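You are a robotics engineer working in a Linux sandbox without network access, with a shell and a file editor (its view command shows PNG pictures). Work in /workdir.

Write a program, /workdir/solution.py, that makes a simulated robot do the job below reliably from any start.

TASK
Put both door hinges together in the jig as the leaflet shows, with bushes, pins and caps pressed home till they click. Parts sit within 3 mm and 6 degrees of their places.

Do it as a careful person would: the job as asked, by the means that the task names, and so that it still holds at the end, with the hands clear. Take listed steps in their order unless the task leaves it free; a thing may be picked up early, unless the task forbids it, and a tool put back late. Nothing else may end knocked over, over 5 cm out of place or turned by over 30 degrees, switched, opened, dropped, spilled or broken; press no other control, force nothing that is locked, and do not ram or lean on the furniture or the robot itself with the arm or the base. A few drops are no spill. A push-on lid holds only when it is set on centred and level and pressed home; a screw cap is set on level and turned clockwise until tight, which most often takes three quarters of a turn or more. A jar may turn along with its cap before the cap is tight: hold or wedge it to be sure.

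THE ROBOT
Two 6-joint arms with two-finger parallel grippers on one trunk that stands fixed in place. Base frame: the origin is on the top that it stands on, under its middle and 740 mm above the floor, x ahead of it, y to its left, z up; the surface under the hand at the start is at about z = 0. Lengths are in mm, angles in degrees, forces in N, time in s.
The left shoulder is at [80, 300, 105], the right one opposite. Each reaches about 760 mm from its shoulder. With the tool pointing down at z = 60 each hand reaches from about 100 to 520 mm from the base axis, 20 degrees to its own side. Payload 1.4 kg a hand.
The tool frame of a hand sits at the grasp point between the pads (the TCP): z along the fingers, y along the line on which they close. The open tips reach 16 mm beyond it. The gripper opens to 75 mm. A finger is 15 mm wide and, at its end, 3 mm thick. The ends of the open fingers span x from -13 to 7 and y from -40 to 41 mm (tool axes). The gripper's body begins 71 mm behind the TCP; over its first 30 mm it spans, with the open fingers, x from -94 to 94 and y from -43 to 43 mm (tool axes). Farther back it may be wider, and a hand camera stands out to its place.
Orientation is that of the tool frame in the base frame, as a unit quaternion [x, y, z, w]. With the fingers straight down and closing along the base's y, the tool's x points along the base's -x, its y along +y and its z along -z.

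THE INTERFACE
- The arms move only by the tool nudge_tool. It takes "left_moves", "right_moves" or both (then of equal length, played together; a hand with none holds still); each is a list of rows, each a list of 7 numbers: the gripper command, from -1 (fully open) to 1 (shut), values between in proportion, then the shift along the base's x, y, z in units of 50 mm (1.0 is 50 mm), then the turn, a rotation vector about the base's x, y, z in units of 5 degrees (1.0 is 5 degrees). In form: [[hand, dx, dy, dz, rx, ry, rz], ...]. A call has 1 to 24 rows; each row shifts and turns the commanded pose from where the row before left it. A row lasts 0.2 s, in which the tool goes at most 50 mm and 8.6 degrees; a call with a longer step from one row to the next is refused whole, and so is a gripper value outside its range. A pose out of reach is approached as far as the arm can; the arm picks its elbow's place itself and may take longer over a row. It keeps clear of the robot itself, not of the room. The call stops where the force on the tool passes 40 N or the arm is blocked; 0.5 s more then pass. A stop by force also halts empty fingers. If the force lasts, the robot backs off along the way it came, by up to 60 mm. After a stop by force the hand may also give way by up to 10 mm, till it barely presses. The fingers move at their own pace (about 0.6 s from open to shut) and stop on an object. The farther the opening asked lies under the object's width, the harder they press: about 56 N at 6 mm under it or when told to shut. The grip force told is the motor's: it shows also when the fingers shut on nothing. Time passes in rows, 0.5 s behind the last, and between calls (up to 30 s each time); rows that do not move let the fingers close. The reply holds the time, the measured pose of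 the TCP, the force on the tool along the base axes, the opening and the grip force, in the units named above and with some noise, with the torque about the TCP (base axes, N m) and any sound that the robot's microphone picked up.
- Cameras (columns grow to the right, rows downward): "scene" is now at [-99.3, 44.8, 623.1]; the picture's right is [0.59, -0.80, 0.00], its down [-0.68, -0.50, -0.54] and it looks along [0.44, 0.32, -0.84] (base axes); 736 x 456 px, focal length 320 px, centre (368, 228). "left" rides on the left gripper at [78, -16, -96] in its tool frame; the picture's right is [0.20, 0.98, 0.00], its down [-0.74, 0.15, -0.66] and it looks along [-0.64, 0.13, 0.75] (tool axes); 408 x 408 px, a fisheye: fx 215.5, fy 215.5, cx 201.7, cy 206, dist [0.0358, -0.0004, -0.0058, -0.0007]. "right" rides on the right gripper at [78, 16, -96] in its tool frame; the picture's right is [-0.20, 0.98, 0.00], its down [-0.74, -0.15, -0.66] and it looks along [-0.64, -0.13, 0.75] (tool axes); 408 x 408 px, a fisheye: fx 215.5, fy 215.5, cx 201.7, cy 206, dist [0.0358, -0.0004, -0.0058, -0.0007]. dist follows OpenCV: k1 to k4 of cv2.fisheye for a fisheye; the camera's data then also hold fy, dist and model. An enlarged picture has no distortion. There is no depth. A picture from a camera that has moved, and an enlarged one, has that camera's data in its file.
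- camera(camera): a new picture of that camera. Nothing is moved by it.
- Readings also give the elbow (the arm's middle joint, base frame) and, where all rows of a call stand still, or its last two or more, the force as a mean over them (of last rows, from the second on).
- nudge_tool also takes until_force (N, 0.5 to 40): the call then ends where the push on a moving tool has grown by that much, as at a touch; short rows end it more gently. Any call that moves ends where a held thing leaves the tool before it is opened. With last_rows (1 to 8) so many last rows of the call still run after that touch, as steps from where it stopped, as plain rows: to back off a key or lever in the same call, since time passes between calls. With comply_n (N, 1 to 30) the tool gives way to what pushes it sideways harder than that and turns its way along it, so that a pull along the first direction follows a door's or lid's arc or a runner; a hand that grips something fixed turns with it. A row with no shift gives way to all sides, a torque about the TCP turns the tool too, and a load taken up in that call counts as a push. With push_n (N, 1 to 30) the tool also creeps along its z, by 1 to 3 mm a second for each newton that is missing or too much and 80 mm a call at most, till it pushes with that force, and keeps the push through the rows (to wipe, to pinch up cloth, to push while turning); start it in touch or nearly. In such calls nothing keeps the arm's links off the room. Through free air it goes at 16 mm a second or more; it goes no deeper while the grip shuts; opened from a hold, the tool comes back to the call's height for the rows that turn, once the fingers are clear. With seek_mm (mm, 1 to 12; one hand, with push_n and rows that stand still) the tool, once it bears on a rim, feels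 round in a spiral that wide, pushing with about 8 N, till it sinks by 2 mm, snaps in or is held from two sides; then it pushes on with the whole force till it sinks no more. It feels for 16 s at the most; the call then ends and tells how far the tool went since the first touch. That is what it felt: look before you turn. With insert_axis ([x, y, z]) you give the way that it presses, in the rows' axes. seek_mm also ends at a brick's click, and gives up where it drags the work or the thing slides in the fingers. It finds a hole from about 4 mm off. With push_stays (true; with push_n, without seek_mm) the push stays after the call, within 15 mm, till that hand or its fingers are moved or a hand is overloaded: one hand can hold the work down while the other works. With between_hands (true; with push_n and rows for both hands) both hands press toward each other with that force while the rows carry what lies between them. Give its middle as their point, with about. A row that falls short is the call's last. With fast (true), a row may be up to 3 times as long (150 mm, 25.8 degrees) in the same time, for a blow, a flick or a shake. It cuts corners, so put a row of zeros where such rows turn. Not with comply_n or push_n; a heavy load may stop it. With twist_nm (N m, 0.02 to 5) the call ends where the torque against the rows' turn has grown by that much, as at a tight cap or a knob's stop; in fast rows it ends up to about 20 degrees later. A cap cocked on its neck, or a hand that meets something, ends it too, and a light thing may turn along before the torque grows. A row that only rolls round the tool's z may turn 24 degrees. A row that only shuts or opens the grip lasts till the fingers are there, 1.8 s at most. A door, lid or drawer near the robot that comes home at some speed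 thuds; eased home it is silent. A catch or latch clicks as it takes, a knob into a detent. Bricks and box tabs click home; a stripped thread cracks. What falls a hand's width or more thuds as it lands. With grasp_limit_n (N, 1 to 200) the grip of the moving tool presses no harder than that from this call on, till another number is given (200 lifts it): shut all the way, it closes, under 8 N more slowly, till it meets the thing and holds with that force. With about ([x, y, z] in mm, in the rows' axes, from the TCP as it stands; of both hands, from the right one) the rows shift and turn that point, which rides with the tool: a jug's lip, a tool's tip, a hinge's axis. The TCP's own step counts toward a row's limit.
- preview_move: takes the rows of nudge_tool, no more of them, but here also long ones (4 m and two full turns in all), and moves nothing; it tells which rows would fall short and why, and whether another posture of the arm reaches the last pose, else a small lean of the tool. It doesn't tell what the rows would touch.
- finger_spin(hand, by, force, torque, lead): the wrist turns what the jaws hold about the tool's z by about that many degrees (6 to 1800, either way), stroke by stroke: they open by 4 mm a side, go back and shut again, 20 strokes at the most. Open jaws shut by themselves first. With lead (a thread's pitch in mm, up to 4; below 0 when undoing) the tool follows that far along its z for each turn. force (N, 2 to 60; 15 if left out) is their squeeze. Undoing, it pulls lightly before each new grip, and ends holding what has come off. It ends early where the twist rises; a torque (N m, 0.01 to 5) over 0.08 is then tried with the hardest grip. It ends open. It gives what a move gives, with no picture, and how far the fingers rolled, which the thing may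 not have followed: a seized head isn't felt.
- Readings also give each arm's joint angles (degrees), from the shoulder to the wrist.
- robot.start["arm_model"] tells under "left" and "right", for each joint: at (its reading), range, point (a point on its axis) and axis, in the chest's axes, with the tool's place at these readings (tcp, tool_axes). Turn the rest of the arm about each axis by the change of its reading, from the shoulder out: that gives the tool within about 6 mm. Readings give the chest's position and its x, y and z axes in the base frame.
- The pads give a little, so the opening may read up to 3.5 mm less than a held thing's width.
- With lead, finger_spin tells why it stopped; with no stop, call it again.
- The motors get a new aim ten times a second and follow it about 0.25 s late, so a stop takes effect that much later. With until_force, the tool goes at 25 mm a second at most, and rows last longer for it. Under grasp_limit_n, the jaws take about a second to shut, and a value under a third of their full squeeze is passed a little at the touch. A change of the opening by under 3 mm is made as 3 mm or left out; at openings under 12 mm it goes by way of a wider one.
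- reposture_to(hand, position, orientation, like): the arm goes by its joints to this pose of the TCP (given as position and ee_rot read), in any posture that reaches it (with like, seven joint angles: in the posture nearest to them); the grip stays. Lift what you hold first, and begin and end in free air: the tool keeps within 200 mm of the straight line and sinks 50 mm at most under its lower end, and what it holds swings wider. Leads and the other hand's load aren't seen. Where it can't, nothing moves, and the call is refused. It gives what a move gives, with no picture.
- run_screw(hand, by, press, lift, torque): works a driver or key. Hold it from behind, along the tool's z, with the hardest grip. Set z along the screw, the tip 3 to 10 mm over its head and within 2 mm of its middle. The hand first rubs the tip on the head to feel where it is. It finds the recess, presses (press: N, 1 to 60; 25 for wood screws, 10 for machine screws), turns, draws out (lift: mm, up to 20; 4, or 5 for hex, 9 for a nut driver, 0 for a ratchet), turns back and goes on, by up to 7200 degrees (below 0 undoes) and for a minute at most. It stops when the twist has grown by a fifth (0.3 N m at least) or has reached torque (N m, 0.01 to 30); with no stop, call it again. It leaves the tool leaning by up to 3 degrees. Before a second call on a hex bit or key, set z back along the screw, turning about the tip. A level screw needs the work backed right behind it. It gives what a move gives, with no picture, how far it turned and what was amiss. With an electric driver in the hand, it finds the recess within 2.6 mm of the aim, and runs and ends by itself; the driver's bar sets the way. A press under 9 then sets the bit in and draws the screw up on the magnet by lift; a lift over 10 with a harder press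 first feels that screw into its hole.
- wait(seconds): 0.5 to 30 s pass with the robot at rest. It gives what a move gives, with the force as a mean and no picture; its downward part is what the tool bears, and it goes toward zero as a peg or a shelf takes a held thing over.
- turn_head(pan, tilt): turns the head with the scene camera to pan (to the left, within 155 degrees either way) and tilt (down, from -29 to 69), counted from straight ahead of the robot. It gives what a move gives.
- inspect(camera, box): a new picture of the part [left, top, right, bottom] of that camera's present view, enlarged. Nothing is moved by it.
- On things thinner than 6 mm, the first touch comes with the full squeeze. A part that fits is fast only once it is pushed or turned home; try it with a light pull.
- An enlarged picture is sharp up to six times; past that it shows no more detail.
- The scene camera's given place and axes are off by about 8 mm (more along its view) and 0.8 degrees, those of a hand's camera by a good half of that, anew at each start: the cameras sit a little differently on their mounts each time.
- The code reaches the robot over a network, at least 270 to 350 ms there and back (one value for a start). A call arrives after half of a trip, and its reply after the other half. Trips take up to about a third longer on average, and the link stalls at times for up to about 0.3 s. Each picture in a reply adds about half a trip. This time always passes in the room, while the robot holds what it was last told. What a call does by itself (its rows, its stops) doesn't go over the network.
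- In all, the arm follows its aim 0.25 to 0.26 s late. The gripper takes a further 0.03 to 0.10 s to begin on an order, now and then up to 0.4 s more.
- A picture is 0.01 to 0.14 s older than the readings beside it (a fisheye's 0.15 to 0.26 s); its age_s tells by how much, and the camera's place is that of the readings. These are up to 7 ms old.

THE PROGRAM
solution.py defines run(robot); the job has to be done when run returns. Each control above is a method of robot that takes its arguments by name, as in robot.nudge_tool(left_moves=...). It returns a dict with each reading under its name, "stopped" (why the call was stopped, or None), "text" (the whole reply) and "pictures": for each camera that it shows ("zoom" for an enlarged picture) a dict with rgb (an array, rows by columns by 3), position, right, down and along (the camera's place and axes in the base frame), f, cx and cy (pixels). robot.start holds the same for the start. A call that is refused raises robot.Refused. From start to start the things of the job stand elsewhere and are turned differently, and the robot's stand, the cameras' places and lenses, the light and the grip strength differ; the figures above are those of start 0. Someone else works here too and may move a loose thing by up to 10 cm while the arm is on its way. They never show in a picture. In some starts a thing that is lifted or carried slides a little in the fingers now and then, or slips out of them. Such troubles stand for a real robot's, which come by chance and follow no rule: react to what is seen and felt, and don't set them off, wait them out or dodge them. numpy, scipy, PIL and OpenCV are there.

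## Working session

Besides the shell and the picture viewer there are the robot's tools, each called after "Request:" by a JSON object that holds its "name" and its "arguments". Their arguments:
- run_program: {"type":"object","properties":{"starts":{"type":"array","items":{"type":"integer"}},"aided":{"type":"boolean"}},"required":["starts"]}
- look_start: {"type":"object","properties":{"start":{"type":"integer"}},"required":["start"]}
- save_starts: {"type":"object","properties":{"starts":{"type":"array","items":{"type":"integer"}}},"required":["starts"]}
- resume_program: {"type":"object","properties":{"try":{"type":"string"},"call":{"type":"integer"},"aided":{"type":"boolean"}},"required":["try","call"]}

Start 0 reads:
clock: 0.0
left_position: [397.7, 295.6, 119.5]
left_ee_rot: [-0.001, 1.0, -0.003, -0.007]
left_ft_force: [0.0, 0.1, 0.8]
left_moment: [0.0, -0.01, 0.01]
left_gripper_width: 75.0
left_grip_force: 0.0
left_joint angles: [0.5, 25.5, 0.0, 74.7, 80.6, 89.7, 0.6]
left_elbow: [194.0, 299.0, 343.0]
right_position: [393.0, -296.3, 116.0]
right_ee_rot: [0.002, 1.0, 0.003, -0.016]
right_ft_force: [0.5, 0.1, 0.2]
right_moment: [-0.03, 0.02, 0.03]
right_gripper_width: 75.0
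right_grip_force: 0.1
right_joint angles: [0.4, 25.2, 0.0, 76.1, 80.5, 89.7, 0.6]
right_elbow: [192.1, -299.0, 343.8]
chest position: [0.1, -0.0, 104.9]
chest axes: [[1.0, 0.0, 0.0], [0.0, 1.0, 0.0], [0.0, 0.0, 1.0]]
head pan, tilt: [36.4, 57.2]
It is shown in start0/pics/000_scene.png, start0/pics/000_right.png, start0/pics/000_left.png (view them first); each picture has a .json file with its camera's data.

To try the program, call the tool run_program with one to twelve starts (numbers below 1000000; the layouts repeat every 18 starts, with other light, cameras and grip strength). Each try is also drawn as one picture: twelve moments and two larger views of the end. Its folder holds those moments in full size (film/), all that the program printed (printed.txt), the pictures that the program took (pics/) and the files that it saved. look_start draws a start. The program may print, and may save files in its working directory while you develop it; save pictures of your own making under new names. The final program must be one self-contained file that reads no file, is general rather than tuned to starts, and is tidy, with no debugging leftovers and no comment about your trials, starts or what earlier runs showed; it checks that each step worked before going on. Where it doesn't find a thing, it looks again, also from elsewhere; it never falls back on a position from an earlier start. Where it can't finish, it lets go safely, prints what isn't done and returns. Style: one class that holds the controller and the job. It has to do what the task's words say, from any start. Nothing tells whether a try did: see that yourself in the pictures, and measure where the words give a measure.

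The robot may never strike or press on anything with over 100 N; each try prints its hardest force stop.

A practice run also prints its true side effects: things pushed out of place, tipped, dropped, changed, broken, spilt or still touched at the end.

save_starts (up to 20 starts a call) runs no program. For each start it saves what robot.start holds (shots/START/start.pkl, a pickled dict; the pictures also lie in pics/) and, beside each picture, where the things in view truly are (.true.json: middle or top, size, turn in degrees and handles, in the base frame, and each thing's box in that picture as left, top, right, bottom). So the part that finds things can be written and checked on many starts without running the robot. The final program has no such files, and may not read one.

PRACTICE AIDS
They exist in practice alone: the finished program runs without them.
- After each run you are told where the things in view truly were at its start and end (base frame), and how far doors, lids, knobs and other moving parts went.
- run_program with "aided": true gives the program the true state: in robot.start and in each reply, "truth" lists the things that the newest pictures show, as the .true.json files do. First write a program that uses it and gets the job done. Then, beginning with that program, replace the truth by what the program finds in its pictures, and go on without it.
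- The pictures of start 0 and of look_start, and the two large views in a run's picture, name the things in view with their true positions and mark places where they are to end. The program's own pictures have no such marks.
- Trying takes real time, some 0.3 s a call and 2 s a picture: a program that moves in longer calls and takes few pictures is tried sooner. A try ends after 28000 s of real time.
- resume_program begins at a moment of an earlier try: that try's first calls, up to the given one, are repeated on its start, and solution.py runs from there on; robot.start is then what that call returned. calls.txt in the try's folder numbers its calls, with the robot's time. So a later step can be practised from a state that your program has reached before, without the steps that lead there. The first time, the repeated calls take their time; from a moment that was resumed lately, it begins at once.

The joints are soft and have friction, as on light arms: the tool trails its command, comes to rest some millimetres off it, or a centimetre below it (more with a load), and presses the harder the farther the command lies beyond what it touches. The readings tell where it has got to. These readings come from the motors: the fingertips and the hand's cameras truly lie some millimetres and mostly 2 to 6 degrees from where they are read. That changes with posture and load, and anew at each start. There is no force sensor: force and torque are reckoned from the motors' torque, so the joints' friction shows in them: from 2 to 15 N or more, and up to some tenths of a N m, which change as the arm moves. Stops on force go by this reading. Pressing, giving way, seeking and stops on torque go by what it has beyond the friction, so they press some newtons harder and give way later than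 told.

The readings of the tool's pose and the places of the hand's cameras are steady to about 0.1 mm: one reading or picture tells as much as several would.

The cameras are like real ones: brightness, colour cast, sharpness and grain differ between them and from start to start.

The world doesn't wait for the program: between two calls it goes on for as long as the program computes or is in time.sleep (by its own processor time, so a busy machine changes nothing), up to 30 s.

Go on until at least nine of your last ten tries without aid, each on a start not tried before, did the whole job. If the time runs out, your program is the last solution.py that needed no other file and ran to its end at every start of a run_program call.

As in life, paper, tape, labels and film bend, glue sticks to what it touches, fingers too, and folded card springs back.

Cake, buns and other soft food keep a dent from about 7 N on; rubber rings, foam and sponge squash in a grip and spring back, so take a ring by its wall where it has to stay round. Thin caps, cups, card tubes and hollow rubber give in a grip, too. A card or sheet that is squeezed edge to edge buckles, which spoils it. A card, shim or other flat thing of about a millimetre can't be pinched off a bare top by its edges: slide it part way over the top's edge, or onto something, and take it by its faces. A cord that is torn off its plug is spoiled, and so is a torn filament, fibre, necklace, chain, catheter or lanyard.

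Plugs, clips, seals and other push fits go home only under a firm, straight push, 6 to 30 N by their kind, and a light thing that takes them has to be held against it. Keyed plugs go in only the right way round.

```bash
cd /workdir; ls -laR . | head -50; cat start0/pics/*.json; nproc; free -g; python3 -c "import cv2, scipy, numpy; print(cv2.__version__, scipy.__version__, numpy.__version__)"
```

```text
.:
total 16
drwxr-xr-x  4 agent agent 4096 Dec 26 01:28 .
drwxr-xr-x 22 root  root  4096 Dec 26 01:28 ..
drwxr-xr-x  2 agent agent 4096 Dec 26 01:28 pics
drwxr-xr-x  3 agent agent 4096 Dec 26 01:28 start0

./pics:
total 8
drwxr-xr-x 2 agent agent 4096 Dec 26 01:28 .
drwxr-xr-x 4 agent agent 4096 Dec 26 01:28 ..

./start0:
total 12
drwxr-xr-x 3 agent agent 4096 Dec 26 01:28 .
drwxr-xr-x 4 agent agent 4096 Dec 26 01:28 ..
drwxr-xr-x 2 agent agent 4096 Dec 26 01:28 pics

./start0/pics:
total 992
drwxr-xr-x 2 agent agent   4096 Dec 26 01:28 .
drwxr-xr-x 3 agent agent   4096 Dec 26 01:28 ..
-rw-r--r-- 1 agent agent    273 Jan  1  1970 000_left.json
-rw-r--r-- 1 agent agent 276821 Jan  1  1970 000_left.png
-rw-r--r-- 1 agent agent    275 Jan  1  1970 000_right.json
-rw-r--r-- 1 agent agent 217670 Jan  1  1970 000_right.png
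-rw-r--r-- 1 agent agent    191 Jan  1  1970 000_scene.json
-rw-r--r-- 1 agent agent 493579 Jan  1  1970 000_scene.png
{"position": [321.3, 279.8, 216.3], "right": [-0.2041, 0.9789, -0.0028], "down": [0.747, 0.1576, 0.6459], "along": [0.6327, 0.1297, -0.7635], "f": 215.5, "cx": 201.7, "cy": 206.0, "fy": 215.5, "dist": [0.0358, -0.0004, -0.0058, -0.0007], "model": "fisheye", "age_s": 0.203}{"position": [317.9, -280.2, 214.8], "right": [0.2068, 0.9784, -0.0017], "down": [0.7573, -0.159, 0.6334], "along": [0.6194, -0.1322, -0.7738], "f": 215.5, "cx": 201.7, "cy": 206.0, "fy": 215.5, "dist": [0.0358, -0.0004, -0.0058, -0.0007], "model": "fisheye", "age_s": 0.232}{"position": [-99.3, 44.8, 623.1], "right": [0.5941, -0.8044, 0.0], "down": [-0.676, -0.4993, -0.5419], "along": [0.4359, 0.322, -0.8404], "f": 319.8, "cx": 368.0, "cy": 228.0, "age_s": 0.12}2
               total        used        free      shared  buff/cache   available
Mem:               3           0           3           0           0           3
Swap:              0           0           0
4.12.0 1.16.1 2.3.5
```

View /workdir/start0/pics/000_scene.png

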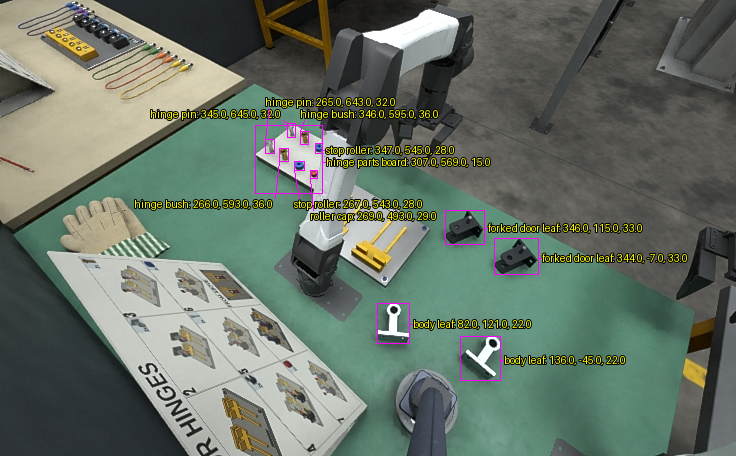

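View /workdir/start0/pics/000_left.png

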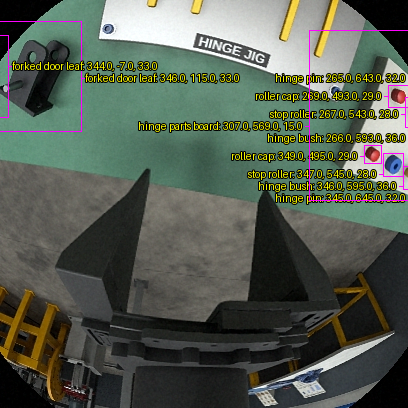

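View /workdir/start0/pics/000_right.png

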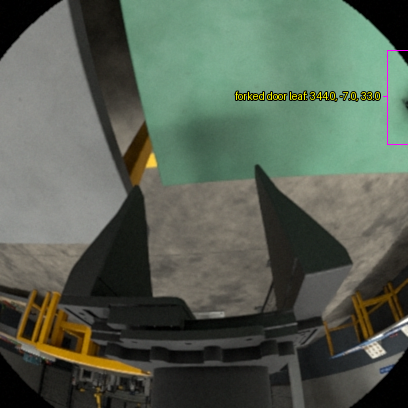

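Request:
{"name": "save_starts", "arguments": {"starts": [0,1,2,3,4,5,6,7,8,9,10,11,12,13,14,15,16,17]}}

```text
shots/0: start.pkl, pics/000_scene.true.json, pics/000_right.true.json, pics/000_left.true.json
shots/1: start.pkl, pics/000_scene.true.json, pics/000_right.true.json, pics/000_left.true.json
shots/2: start.pkl, pics/000_scene.true.json, pics/000_right.true.json, pics/000_left.true.json
shots/3: start.pkl, pics/000_scene.true.json, pics/000_right.true.json, pics/000_left.true.json
shots/4: start.pkl, pics/000_scene.true.json, pics/000_right.true.json, pics/000_left.true.json
shots/5: start.pkl, pics/000_scene.true.json, pics/000_right.true.json, pics/000_left.true.json
shots/6: start.pkl, pics/000_scene.true.json, pics/000_right.true.json, pics/000_left.true.json
shots/7: start.pkl, pics/000_scene.true.json, pics/000_right.true.json, pics/000_left.true.json
shots/8: start.pkl, pics/000_scene.true.json, pics/000_right.true.json, pics/000_left.true.json
shots/9: start.pkl, pics/000_scene.true.json, pics/000_right.true.json, pics/000_left.true.json
shots/10: start.pkl, pics/000_scene.true.json, pics/000_right.true.json, pics/000_left.true.json
shots/11: start.pkl, pics/000_scene.true.json, pics/000_right.true.json, pics/000_left.true.json
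shots/12: start.pkl, pics/000_scene.true.json, pics/000_right.true.json, pics/000_left.true.json
shots/13: start.pkl, pics/000_scene.true.json, pics/000_right.true.json, pics/000_left.true.json
shots/14: start.pkl, pics/000_scene.true.json, pics/000_right.true.json, pics/000_left.true.json
shots/15: start.pkl, pics/000_scene.true.json, pics/000_right.true.json, pics/000_left.true.json
shots/16: start.pkl, pics/000_scene.true.json, pics/000_right.true.json, pics/000_left.true.json
shots/17: start.pkl, pics/000_scene.true.json, pics/000_right.true.json, pics/000_left.true.json
```

Request:
{"name": "look_start", "arguments": {"start": 1}}

```text
clock: 0.0
left_position: [393.9, 295.8, 128.2]
left_ee_rot: [-0.002, 1.0, -0.004, -0.016]
left_ft_force: [0.2, 0.4, 0.8]
left_moment: [0.0, -0.01, 0.0]
left_gripper_width: 75.0
left_grip_force: 0.0
left_joint angles: [0.4, 25.6, 0.0, 72.7, 83.5, 89.6, 0.7]
left_elbow: [193.9, 299.2, 342.9]
right_position: [396.7, -295.0, 126.3]
right_ee_rot: [0.001, 1.0, 0.005, -0.009]
right_ft_force: [0.1, -0.2, -0.9]
right_moment: [-0.01, 0.03, 0.03]
right_gripper_width: 75.0
right_grip_force: 0.1
right_joint angles: [0.5, 25.6, 0.0, 73.1, 82.4, 89.4, 0.6]
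right_elbow: [194.1, -298.8, 343.0]
chest position: [-0.0, 0.1, 104.8]
chest axes: [[1.0, 0.0, 0.0], [0.0, 1.0, 0.0], [0.0, 0.0, 1.0]]
head pan, tilt: [-9.1, 67.3]
pictures: runs/002_start1/pics/000_scene.png, runs/002_start1/pics/000_right.png, runs/002_start1/pics/000_left.png
```

```bash
cd /workdir; cat shots/0/pics/000_scene.true.json; echo; cat shots/0/pics/000_left.true.json; echo; python3 -c "
import pickle
d=pickle.load(open('shots/0/start.pkl','rb'))
for k,v in d.items():
    if k=='pictures':
        for c,p in v.items(): print(c,{a:(b if a!='rgb' else b.shape) for a,b in p.items()})
    else: print(k,':',v)
"
```

```text
{"time_s": 0.0, "things": [{"name": "body leaf", "centre": [82.0, 121.0, 22.0], "size": [58.0, 65.0, 44.0], "yaw": 122.0, "tilt": 0, "foot_top_z": [0.0, 44.0], "box": [377, 303, 409, 343]}, {"name": "forked door leaf", "centre": [346.0, 115.0, 33.0], "size": [58.0, 64.0, 65.0], "yaw": 62.0, "tilt": 0, "foot_top_z": [0.0, 65.0], "box": [445, 210, 484, 244]}, {"name": "stop roller", "centre": [347.0, 545.0, 28.0], "size": [24.0, 24.0, 12.0], "yaw": -89.0, "tilt": 0, "foot_top_z": [22.0, 34.0], "box": [315, 143, 322, 153]}, {"name": "body leaf", "centre": [136.0, -45.0, 22.0], "size": [58.0, 65.0, 44.0], "yaw": 84.0, "tilt": 0, "foot_top_z": [0.0, 44.0], "box": [460, 336, 500, 380]}, {"name": "forked door leaf", "centre": [344.0, -7.0, 33.0], "size": [58.0, 64.0, 65.0], "yaw": 61.0, "tilt": 0, "foot_top_z": [0.0, 65.0], "box": [494, 238, 538, 274]}, {"name": "stop roller", "centre": [267.0, 543.0, 28.0], "size": [24.0, 24.0, 12.0], "yaw": -89.0, "tilt": 0, "foot_top_z": [22.0, 34.0], "box": [294, 161, 304, 170]}, {"name": "hinge bush", "centre": [346.0, 595.0, 36.0], "size": [22.0, 22.0, 28.0], "yaw": -89.0, "tilt": 0, "foot_top_z": [22.0, 51.0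], "box": [300, 131, 308, 144]}, {"name": "hinge pin", "centre": [345.0, 645.0, 32.0], "size": [18.0, 18.0, 54.0], "yaw": -89.0, "tilt": 0, "foot_top_z": [5.0, 59.0], "box": [287, 123, 295, 137]}, {"name": "roller cap", "centre": [349.0, 495.0, 29.0], "size": [16.0, 16.0, 13.0], "yaw": -89.0, "tilt": 0, "foot_top_z": [22.0, 35.0]}, {"name": "hinge bush", "centre": [266.0, 593.0, 36.0], "size": [22.0, 22.0, 28.0], "yaw": -89.0, "tilt": 0, "foot_top_z": [22.0, 51.0], "box": [279, 148, 288, 161]}, {"name": "hinge pin", "centre": [265.0, 643.0, 32.0], "size": [18.0, 18.0, 54.0], "yaw": -89.0, "tilt": 0, "foot_top_z": [5.0, 59.0], "box": [265, 139, 274, 153]}, {"name": "roller cap", "centre": [269.0, 493.0, 29.0], "size": [16.0, 16.0, 13.0], "yaw": -89.0, "tilt": 0, "foot_top_z": [22.0, 35.0], "box": [310, 170, 317, 178]}, {"name": "hinge parts board", "centre": [307.0, 569.0, 15.0], "size": [210.0, 150.0, 30.0], "yaw": 91.0, "tilt": 0, "foot_top_z": [0.0, 30.0], "box": [255, 125, 322, 193]}]}
{"time_s": 0.0, "things": [{"name": "body leaf", "centre": [82.0, 121.0, 22.0], "size": [58.0, 65.0, 44.0], "yaw": 122.0, "tilt": 0, "foot_top_z": [0.0, 44.0]}, {"name": "forked door leaf", "centre": [346.0, 115.0, 33.0], "size": [58.0, 64.0, 65.0], "yaw": 62.0, "tilt": 0, "foot_top_z": [0.0, 65.0], "box": [-13, 21, 81, 131]}, {"name": "stop roller", "centre": [347.0, 545.0, 28.0], "size": [24.0, 24.0, 12.0], "yaw": -89.0, "tilt": 0, "foot_top_z": [22.0, 34.0], "box": [383, 153, 403, 176]}, {"name": "body leaf", "centre": [136.0, -45.0, 22.0], "size": [58.0, 65.0, 44.0], "yaw": 84.0, "tilt": 0, "foot_top_z": [0.0, 44.0]}, {"name": "forked door leaf", "centre": [344.0, -7.0, 33.0], "size": [58.0, 64.0, 65.0], "yaw": 61.0, "tilt": 0, "foot_top_z": [0.0, 65.0], "box": [-40, 35, 8, 117]}, {"name":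 "stop roller", "centre": [267.0, 543.0, 28.0], "size": [24.0, 24.0, 12.0], "yaw": -89.0, "tilt": 0, "foot_top_z": [22.0, 34.0], "box": [405, 97, 429, 127]}, {"name": "hinge bush", "centre": [346.0, 595.0, 36.0], "size": [22.0, 22.0, 28.0], "yaw": -89.0, "tilt": 0, "foot_top_z": [22.0, 51.0], "box": [403, 166, 424, 189]}, {"name": "hinge pin", "centre": [345.0, 645.0, 32.0], "size": [18.0, 18.0, 54.0], "yaw": -89.0, "tilt": 0, "foot_top_z": [5.0, 59.0], "box": [421, 178, 437, 196]}, {"name": "roller cap", "centre": [349.0, 495.0, 29.0], "size": [16.0, 16.0, 13.0], "yaw": -89.0, "tilt": 0, "foot_top_z": [22.0, 35.0], "box": [364, 145, 381, 163]}, {"name": "hinge bush", "centre": [266.0, 593.0, 36.0], "size": [22.0, 22.0, 28.0], "yaw": -89.0, "tilt": 0, "foot_top_z": [22.0, 51.0], "box": [425, 116, 449, 144]}, {"name": "hinge pin", "centre": [265.0, 643.0, 32.0], "size": [18.0, 18.0, 54.0], "yaw": -89.0, "tilt": 0, "foot_top_z": [5.0, 59.0], "box": [437, 133, 449, 146]}, {"name": "roller cap", "centre": [269.0, 493.0, 29.0], "size": [16.0, 16.0, 13.0], "yaw": -89.0, "tilt": 0, "foot_top_z": [22.0, 35.0], "box": [388, 85, 409, 107]}, {"name": "hinge parts board", "centre": [307.0, 569.0, 15.0], "size": [210.0, 150.0, 30.0], "yaw": 91.0, "tilt": 0, "foot_top_z": [0.0, 30.0], "box": [309, 30, 454, 200]}]}
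stopped : None
text : clock: 0.0
left_position: [397.7, 295.6, 119.5]
left_ee_rot: [-0.001, 1.0, -0.003, -0.007]
left_ft_force: [0.0, 0.1, 0.8]
left_moment: [0.0, -0.01, 0.01]
left_gripper_width: 75.0
left_grip_force: 0.0
left_joint angles: [0.5, 25.5, 0.0, 74.7, 80.6, 89.7, 0.6]
left_elbow: [194.0, 299.0, 343.0]
right_position: [393.0, -296.3, 116.0]
right_ee_rot: [0.002, 1.0, 0.003, -0.016]
right_ft_force: [0.5, 0.1, 0.2]
right_moment: [-0.03, 0.02, 0.03]
right_gripper_width: 75.0
right_grip_force: 0.1
right_joint angles: [0.4, 25.2, 0.0, 76.1, 80.5, 89.7, 0.6]
right_elbow: [192.1, -299.0, 343.8]
chest position: [0.1, -0.0, 104.9]
chest axes: [[1.0, 0.0, 0.0], [0.0, 1.0, 0.0], [0.0, 0.0, 1.0]]
head pan, tilt: [36.4, 57.2]
clock : 0.0
left_position : [397.7, 295.6, 119.5]
left_ee_rot : [-0.001, 1.0, -0.003, -0.007]
left_ft_force : [0.0, 0.1, 0.8]
left_moment : [0.0, -0.01, 0.01]
left_gripper_width : 75.0
left_grip_force : 0.0
left_joint angles : [0.5, 25.5, 0.0, 74.7, 80.6, 89.7, 0.6]
left_elbow : [194.0, 299.0, 343.0]
right_position : [393.0, -296.3, 116.0]
right_ee_rot : [0.002, 1.0, 0.003, -0.016]
right_ft_force : [0.5, 0.1, 0.2]
right_moment : [-0.03, 0.02, 0.03]
right_gripper_width : 75.0
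right_grip_force : 0.1
right_joint angles : [0.4, 25.2, 0.0, 76.1, 80.5, 89.7, 0.6]
right_elbow : [192.1, -299.0, 343.8]
chest position : [0.1, -0.0, 104.9]
chest axes : [[1.0, 0.0, 0.0], [0.0, 1.0, 0.0], [0.0, 0.0, 1.0]]
head pan, tilt : [36.4, 57.2]
scene {'position': array([-99.3,  44.8, 623.1]), 'right': array([ 0.5941, -0.8044,  0.    ]), 'down': array([-0.676 , -0.4993, -0.5419]), 'along': array([ 0.4359,  0.322 , -0.8404]), 'f': 319.8, 'cx': 368.0, 'cy': 228.0, 'age_s': 0.12, 'rgb': (456, 736, 3)}
right {'position': array([ 317.9, -280.2,  214.8]), 'right': array([ 0.2068,  0.9784, -0.0017]), 'down': array([ 0.7573, -0.159 ,  0.6334]), 'along': array([ 0.6194, -0.1322, -0.7738]), 'f': 215.5, 'cx': 201.7, 'cy': 206.0, 'fy': 215.5, 'dist': array([ 0.0358, -0.0004, -0.0058, -0.0007]), 'model': 'fisheye', 'age_s': 0.232, 'rgb': (408, 408, 3)}
left {'position': array([321.3, 279.8, 216.3]), 'right': array([-0.2041,  0.9789, -0.0028]), 'down': array([0.747 , 0.1576, 0.6459]), 'along': array([ 0.6327,  0.1297, -0.7635]), 'f': 215.5, 'cx': 201.7, 'cy': 206.0, 'fy': 215.5, 'dist': array([ 0.0358, -0.0004, -0.0058, -0.0007]), 'model': 'fisheye', 'age_s': 0.203, 'rgb': (408, 408, 3)}
arm_model : {'left': {'at': [0.48, 25.47, 0.0, 74.71, 80.63, 89.65, 0.61], 'range': [[-148.0, 173.0], [-88.0, 118.0], [0.0, 0.0], [2.0, 175.0], [-88.0, 88.0], [2.0, 178.0], [-118.0, 118.0]], 'point': [[60.0, 300.0, -40.9], [80.0, 299.8, 0.0], [80.0, 299.8, 0.0], [193.5, 298.9, 238.4], [445.3, 296.7, 254.2], [483.7, 296.4, 179.6], [443.7, 296.6, 144.9]], 'axis': [[0.0, 0.0, -1.0], [0.0084, 1.0, 0.0], [0.0, 0.0, 0.0], [0.0084, 1.0, 0.0], [0.0084, 1.0, 0.0], [0.9999, -0.0084, -0.014], [0.0141, 0.006, 0.9999]], 'slides': [False, False, False, False, False, False, False], 'tcp': [397.9, 295.7, 14.5],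 'tool_axes': [[-0.9999, -0.0022, 0.0141], [-0.0022, 1.0, -0.0059], [-0.0141, -0.006, -0.9999]]}, 'right': {'at': [0.45, 25.18, 0.0, 76.1, 80.5, 89.73, 0.61], 'range': [[-148.0, 173.0], [-88.0, 118.0], [0.0, 0.0], [2.0, 175.0], [-88.0, 88.0], [2.0, 178.0], [-118.0, 118.0]], 'point': [[60.0, -300.0, -40.9], [80.0, -299.8, 0.0], [80.0, -299.8, 0.0], [192.3, -298.9, 238.9], [444.3, -297.0, 249.8], [481.5, -296.7, 174.7], [440.9, -296.9, 140.6]], 'axis': [[0.0, 0.0, 1.0], [-0.0078, 1.0, 0.0], [0.0, 0.0, 0.0], [-0.0078, 1.0, 0.0], [-0.0078, 1.0, 0.0], [-0.9995, -0.0078, 0.031], [-0.0311, 0.0045, -0.9995]], 'slides': [False, False, False, False, False, False, False], 'tcp': [392.9, -296.1, 11.0], 'tool_axes': [[-0.9995, 0.0028, 0.0311], [0.003, 1.0, 0.0044], [-0.0311, 0.0045, -0.9995]]}}
```

View /workdir/runs/002_start1/pics/000_scene.png

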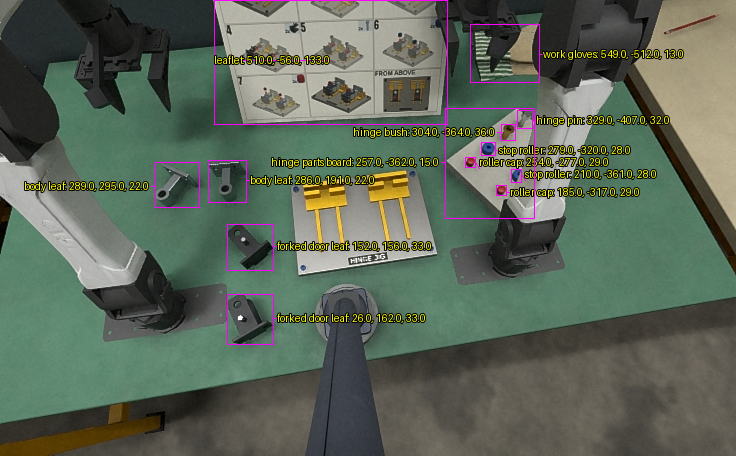

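```bash
cd /workdir; mkdir -p view; cat > /tmp/m.py <<'E'
import pickle, numpy as np, cv2, json
for g in range(3):
    ims=[]
    for s in range(g*6,g*6+6):
        d=pickle.load(open(f'shots/{s}/start.pkl','rb'))
        im=d['pictures']['scene']['rgb'][:,:,::-1].copy()
        cv2.putText(im,str(s),(10,30),0,1,(0,0,255),2)
        ims.append(im)
    cv2.imwrite(f'view/m{g}.png',np.vstack([np.hstack(ims[i:i+2]) for i in (0,2,4)]))
for s in range(18):
    d=pickle.load(open(f'shots/{s}/start.pkl','rb'))
    t=json.load(open(f'shots/{s}/pics/000_scene.true.json'))
    print(s,d['head pan, tilt'],d['pictures']['scene']['position'],d['pictures']['scene']['f'], d['left_position'], d['right_position'],d['chest position'])
    for th in t['things']:
        if th['name'] in('stop roller','hinge bush','hinge pin','roller cap'): continue
        print('    ',th['name'],th['centre'],th['size'],th['yaw'],th['tilt'])
E
python3 /tmp/m.py
```

```text
0 [36.4, 57.2] [-99.3  44.8 623.1] 319.8 [397.7, 295.6, 119.5] [393.0, -296.3, 116.0] [0.1, -0.0, 104.9]
     body leaf [82.0, 121.0, 22.0] [58.0, 65.0, 44.0] 122.0 0
     forked door leaf [346.0, 115.0, 33.0] [58.0, 64.0, 65.0] 62.0 0
     body leaf [136.0, -45.0, 22.0] [58.0, 65.0, 44.0] 84.0 0
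     forked door leaf [344.0, -7.0, 33.0] [58.0, 64.0, 65.0] 61.0 0
     hinge parts board [307.0, 569.0, 15.0] [210.0, 150.0, 30.0] 91.0 0
1 [-9.1, 67.3] [-99.   -9.8 610.9] 352.1 [393.9, 295.8, 128.2] [396.7, -295.0, 126.3] [-0.0, 0.1, 104.8]
     body leaf [286.0, 191.0, 22.0] [58.0, 65.0, 44.0] -93.0 0
     forked door leaf [26.0, 162.0, 33.0] [58.0, 64.0, 65.0] -68.0 0
     body leaf [289.0, 295.0, 22.0] [58.0, 65.0, 44.0] -125.0 0
     forked door leaf [152.0, 156.0, 33.0] [58.0, 64.0, 65.0] -55.0 0
     hinge parts board [257.0, -362.0, 15.0] [210.0, 150.0, 30.0] -60.0 0
     leaflet [510.0, -56.0, 133.0] [420.0, 193.0, 265.0] -95.0 0
     work gloves [549.0, -512.0, 13.0] [270.0, 161.0, 26.0] -98.0 0
2 [46.4, 63.5] [-113.7   48.6  615.2] 287.0 [397.6, 295.5, 123.9] [397.5, -295.9, 118.6] [-0.1, -0.1, 105.0]
     body leaf [148.0, 76.0, 22.0] [58.0, 65.0, 44.0] 85.0 0
     forked door leaf [396.0, 112.0, 33.0] [58.0, 64.0, 65.0] 108.0 0
     body leaf [170.0, -59.0, 22.0] [58.0, 65.0, 44.0] 73.0 0
     forked door leaf [348.0, 30.0, 33.0] [58.0, 64.0, 65.0] 90.0 0
     hinge parts board [145.0, 591.0, 15.0] [210.0, 150.0, 30.0] 55.0 0
3 [-29.8, 68.8] [-108.2  -29.7  609.4] 336.1 [301.4, 241.9, 292.0] [189.0, -629.7, 120.5] [0.0, 0.0, 105.2]
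     body leaf [130.0, 27.0, 22.0] [58.0, 65.0, 44.0] -47.0 0
     forked door leaf [-114.0, -151.0, 33.0] [58.0, 64.0, 65.0] -73.0 0
     body leaf [44.0, 134.0, 22.0] [58.0, 65.0, 44.0] -87.0 0
     forked door leaf [-181.0, -50.0, 33.0] [58.0, 64.0, 65.0] -23.0 0
     hinge parts board [333.0, -479.0, 15.0] [210.0, 150.0, 30.0] -35.0 0
     leaflet [341.0, 90.0, 133.0] [420.0, 193.0, 265.0] -37.0 0
4 [-20.6, 58.3] [-90.7 -26.1 621.5] 318.4 [396.1, 295.5, 117.9] [396.5, -295.2, 124.2] [-0.3, 0.1, 105.1]
     body leaf [302.0, -5.0, 22.0] [58.0, 65.0, 44.0] -63.0 0
     forked door leaf [104.0, 77.0, 33.0] [58.0, 64.0, 65.0] -81.0 0
     body leaf [299.0, 133.0, 22.0] [58.0, 65.0, 44.0] -130.0 0
     forked door leaf [147.0, 194.0, 33.0] [58.0, 64.0, 65.0] -63.0 0
     leaflet [532.0, -132.0, 133.0] [420.0, 193.0, 265.0] -99.0 0
     hinge parts board [194.0, -485.0, 15.0] [210.0, 150.0, 30.0] -59.0 0
     work gloves [549.0, -612.0, 13.0] [270.0, 161.0, 26.0] -98.0 0
5 [29.2, 62.3] [-99.9  33.6 616.7] 327.6 [397.0, 294.9, 127.8] [396.6, -295.2, 122.0] [-0.1, -0.0, 105.1]
     body leaf [185.0, 85.0, 22.0] [58.0, 65.0, 44.0] 106.0 0
     forked door leaf [381.0, 83.0, 33.0] [58.0, 64.0, 65.0] 100.0 0
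     body leaf [155.0, -18.0, 22.0] [58.0, 65.0, 44.0] 95.0 0
     forked door leaf [328.0, -17.0, 33.0] [58.0, 64.0, 65.0] 96.0 0
     hinge parts board [128.0, 577.0, 15.0] [210.0, 150.0, 30.0] 87.0 0
6 [-15.1, 66.2] [-98.8 -16.6 612.2] 360.6 [299.7, 242.8, 115.6] [189.2, -629.7, 116.9] [0.0, 0.2, 104.8]
     body leaf [185.0, 45.0, 22.0] [58.0, 65.0, 44.0] -61.0 0
     forked door leaf [78.0, -74.0, 33.0] [58.0, 64.0, 65.0] -53.0 0
     body leaf [35.0, 133.0, 22.0] [58.0, 65.0, 44.0] -17.0 0
     forked door leaf [-84.0, -122.0, 33.0] [58.0, 64.0, 65.0] -75.0 0
     hinge parts board [380.0, -481.0, 15.0] [210.0, 150.0, 30.0] -72.0 0
     leaflet [523.0, -7.0, 133.0] [420.0, 193.0, 265.0] -39.0 0
7 [26.3, 54.0] [-88.9  35.1 627.5] 303.8 [393.7, 295.2, 129.8] [396.9, -294.9, 124.5] [-0.1, 0.0, 105.1]
     body leaf [139.0, 60.0, 22.0] [58.0, 65.0, 44.0] 77.0 0
     forked door leaf [315.0, 62.0, 33.0] [58.0, 64.0, 65.0] 58.0 0
     body leaf [196.0, -79.0, 22.0] [58.0, 65.0, 44.0] 55.0 0
     forked door leaf [297.0, -38.0, 33.0] [58.0, 64.0, 65.0] 73.0 0
     hinge parts board [139.0, 609.0, 15.0] [210.0, 150.0, 30.0] 123.0 0
8 [-24.3, 61.4] [-96.2 -28.8 617.8] 377.8 [399.1, 295.2, 125.9] [397.7, -294.7, 124.9] [0.1, -0.1, 105.0]
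     body leaf [275.0, 7.0, 22.0] [58.0, 65.0, 44.0] -96.0 0
     forked door leaf [155.0, -16.0, 33.0] [58.0, 64.0, 65.0] -91.0 0
     body leaf [251.0, 95.0, 22.0] [58.0, 65.0, 44.0] -77.0 0
     forked door leaf [105.0, 102.0, 33.0] [58.0, 64.0, 65.0] -110.0 0
     leaflet [486.0, -148.0, 133.0] [420.0, 193.0, 265.0] -83.0 0
     hinge parts board [155.0, -496.0, 15.0] [210.0, 150.0, 30.0] -103.0 0
     work gloves [499.0, -662.0, 13.0] [270.0, 161.0, 26.0] -98.0 0
9 [31.7, 59.1] [-97.8  38.4 620.6] 299.3 [397.0, 295.4, 124.7] [398.4, -295.8, 113.7] [-0.0, 0.2, 105.0]
     body leaf [81.0, 80.0, 22.0] [58.0, 65.0, 44.0] 92.0 0
     forked door leaf [366.0, 108.0, 33.0] [58.0, 64.0, 65.0] 95.0 0
     body leaf [199.0, 45.0, 22.0] [58.0, 65.0, 44.0] 60.0 0
     forked door leaf [344.0, 17.0, 33.0] [58.0, 64.0, 65.0] 100.0 0
     hinge parts board [269.0, 580.0, 15.0] [210.0, 150.0, 30.0] 75.0 0
10 [-16.3, 68.8] [-102.7  -16.8  609.4] 336.2 [299.8, 242.6, 292.9] [160.7, -540.4, 124.6] [-0.0, -0.1, 105.0]
     body leaf [114.0, 33.0, 22.0] [58.0, 65.0, 44.0] -6.0 0
     forked door leaf [-84.0, -102.0, 33.0] [58.0, 64.0, 65.0] -20.0 0
     body leaf [70.0, 140.0, 22.0] [58.0, 65.0, 44.0] -48.0 0
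     forked door leaf [-146.0, 10.0, 33.0] [58.0, 64.0, 65.0] -67.0 0
     hinge parts board [353.0, -436.0, 15.0] [210.0, 150.0, 30.0] -20.0 0
     leaflet [420.0, 4.0, 133.0] [420.0, 193.0, 265.0] -47.0 0
11 [40.0, 60.0] [-104.9   46.2  619.6] 307.7 [188.2, 629.1, 114.9] [396.9, -295.6, 123.1] [0.1, 0.1, 105.0]
     body leaf [174.0, 105.0, 22.0] [58.0, 65.0, 44.0] 66.0 0
     forked door leaf [332.0, 110.0, 33.0] [58.0, 64.0, 65.0] 92.0 0
     body leaf [104.0, -35.0, 22.0] [58.0, 65.0, 44.0] 56.0 0
     forked door leaf [336.0, -27.0, 33.0] [58.0, 64.0, 65.0] 109.0 0
     hinge parts board [357.0, 598.0, 15.0] [210.0, 150.0, 30.0] 96.0 0
     work gloves [-149.0, 762.0, 13.0] [270.0, 161.0, 26.0] 82.0 0
     leaflet [-155.0, 385.0, 133.0] [420.0, 193.0, 265.0] 91.0 0
12 [34.7, 64.3] [-105.7   37.6  614.2] 333.6 [304.9, 296.0, 125.2] [398.6, -295.2, 119.5] [-0.1, 0.0, 105.0]
     body leaf [265.0, 413.0, 22.0] [58.0, 65.0, 44.0] -80.0 0
     forked door leaf [-21.0, 438.0, 33.0] [58.0, 64.0, 65.0] -117.0 0
     body leaf [230.0, 509.0, 22.0] [58.0, 65.0, 44.0] -87.0 0
     forked door leaf [137.0, 430.0, 33.0] [58.0, 64.0, 65.0] -70.0 0
     work gloves [499.0, -262.0, 13.0] [270.0, 161.0, 26.0] -98.0 0
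     leaflet [477.0, 322.0, 133.0] [420.0, 193.0, 265.0] -97.0 0
     hinge parts board [236.0, -86.0, 15.0] [210.0, 150.0, 30.0] -85.0 0
     pencil [530.0, -700.0, 4.0] [172.0, 8.0, 8.0] -76.0 0
13 [-20.0, 50.6] [-82.  -28.4 632.2] 301.4 [397.6, 295.9, 120.4] [397.7, -295.5, 119.5] [-0.1, -0.0, 105.2]
     body leaf [85.0, -476.0, 22.0] [58.0, 65.0, 44.0] 111.0 0
     forked door leaf [374.0, -377.0, 33.0] [58.0, 64.0, 65.0] 61.0 0
     body leaf [215.0, -462.0, 22.0] [58.0, 65.0, 44.0] 94.0 0
     forked door leaf [224.0, -563.0, 33.0] [58.0, 64.0, 65.0] 76.0 0
     hinge parts board [242.0, 52.0, 15.0] [210.0, 150.0, 30.0] 92.0 0
14 [41.8, 63.3] [-109.7   45.1  615.5] 353.5 [397.3, 295.5, 124.1] [397.5, -295.7, 118.3] [-0.1, -0.1, 105.1]
     body leaf [80.0, 92.0, 22.0] [58.0, 65.0, 44.0] 61.0 0
     forked door leaf [312.0, 94.0, 33.0] [58.0, 64.0, 65.0] 97.0 0
     body leaf [107.0, -38.0, 22.0] [58.0, 65.0, 44.0] 105.0 0
     forked door leaf [359.0, 0.0, 33.0] [58.0, 64.0, 65.0] 79.0 0
     hinge parts board [192.0, 625.0, 15.0] [210.0, 150.0, 30.0] 84.0 0
15 [-20.2, 67.1] [-101.6  -21.5  611.2] 325.9 [396.7, 295.4, 116.5] [188.4, -629.8, 119.5] [-0.0, -0.1, 105.1]
     body leaf [271.0, 48.0, 22.0] [58.0, 65.0, 44.0] -122.0 0
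     forked door leaf [102.0, 42.0, 33.0] [58.0, 64.0, 65.0] -101.0 0
     body leaf [191.0, 194.0, 22.0] [58.0, 65.0, 44.0] -91.0 0
     forked door leaf [102.0, 131.0, 33.0] [58.0, 64.0, 65.0] -95.0 0
     hinge parts board [236.0, -437.0, 15.0] [210.0, 150.0, 30.0] -72.0 0
     work gloves [549.0, -612.0, 13.0] [270.0, 161.0, 26.0] -98.0 0
16 [38.5, 61.1] [-104.9   43.9  618.1] 334.1 [396.3, 295.4, 128.4] [392.1, -295.4, 123.3] [0.0, -0.0, 104.9]
     body leaf [81.0, 117.0, 22.0] [58.0, 65.0, 44.0] 74.0 0
     forked door leaf [344.0, 120.0, 33.0] [58.0, 64.0, 65.0] 57.0 0
     body leaf [179.0, -57.0, 22.0] [58.0, 65.0, 44.0] 92.0 0
     forked door leaf [366.0, -8.0, 33.0] [58.0, 64.0, 65.0] 133.0 0
     hinge parts board [206.0, 592.0, 15.0] [210.0, 150.0, 30.0] 86.0 0
17 [-11.3, 66.6] [-98.3 -12.3 611.7] 284.8 [297.6, 243.1, 130.1] [188.8, -628.8, 109.6] [0.0, 0.1, 105.1]
     body leaf [117.0, -56.0, 22.0] [58.0, 65.0, 44.0] -41.0 0
     forked door leaf [2.0, -174.0, 33.0] [58.0, 64.0, 65.0] -22.0 0
     body leaf [155.0, 124.0, 22.0] [58.0, 65.0, 44.0] -50.0 0
     forked door leaf [-71.0, -70.0, 33.0] [58.0, 64.0, 65.0] -46.0 0
     leaflet [514.0, 8.0, 133.0] [420.0, 193.0, 265.0] -42.0 0
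     hinge parts board [454.0, -428.0, 15.0] [210.0, 150.0, 30.0] -49.0 0
```

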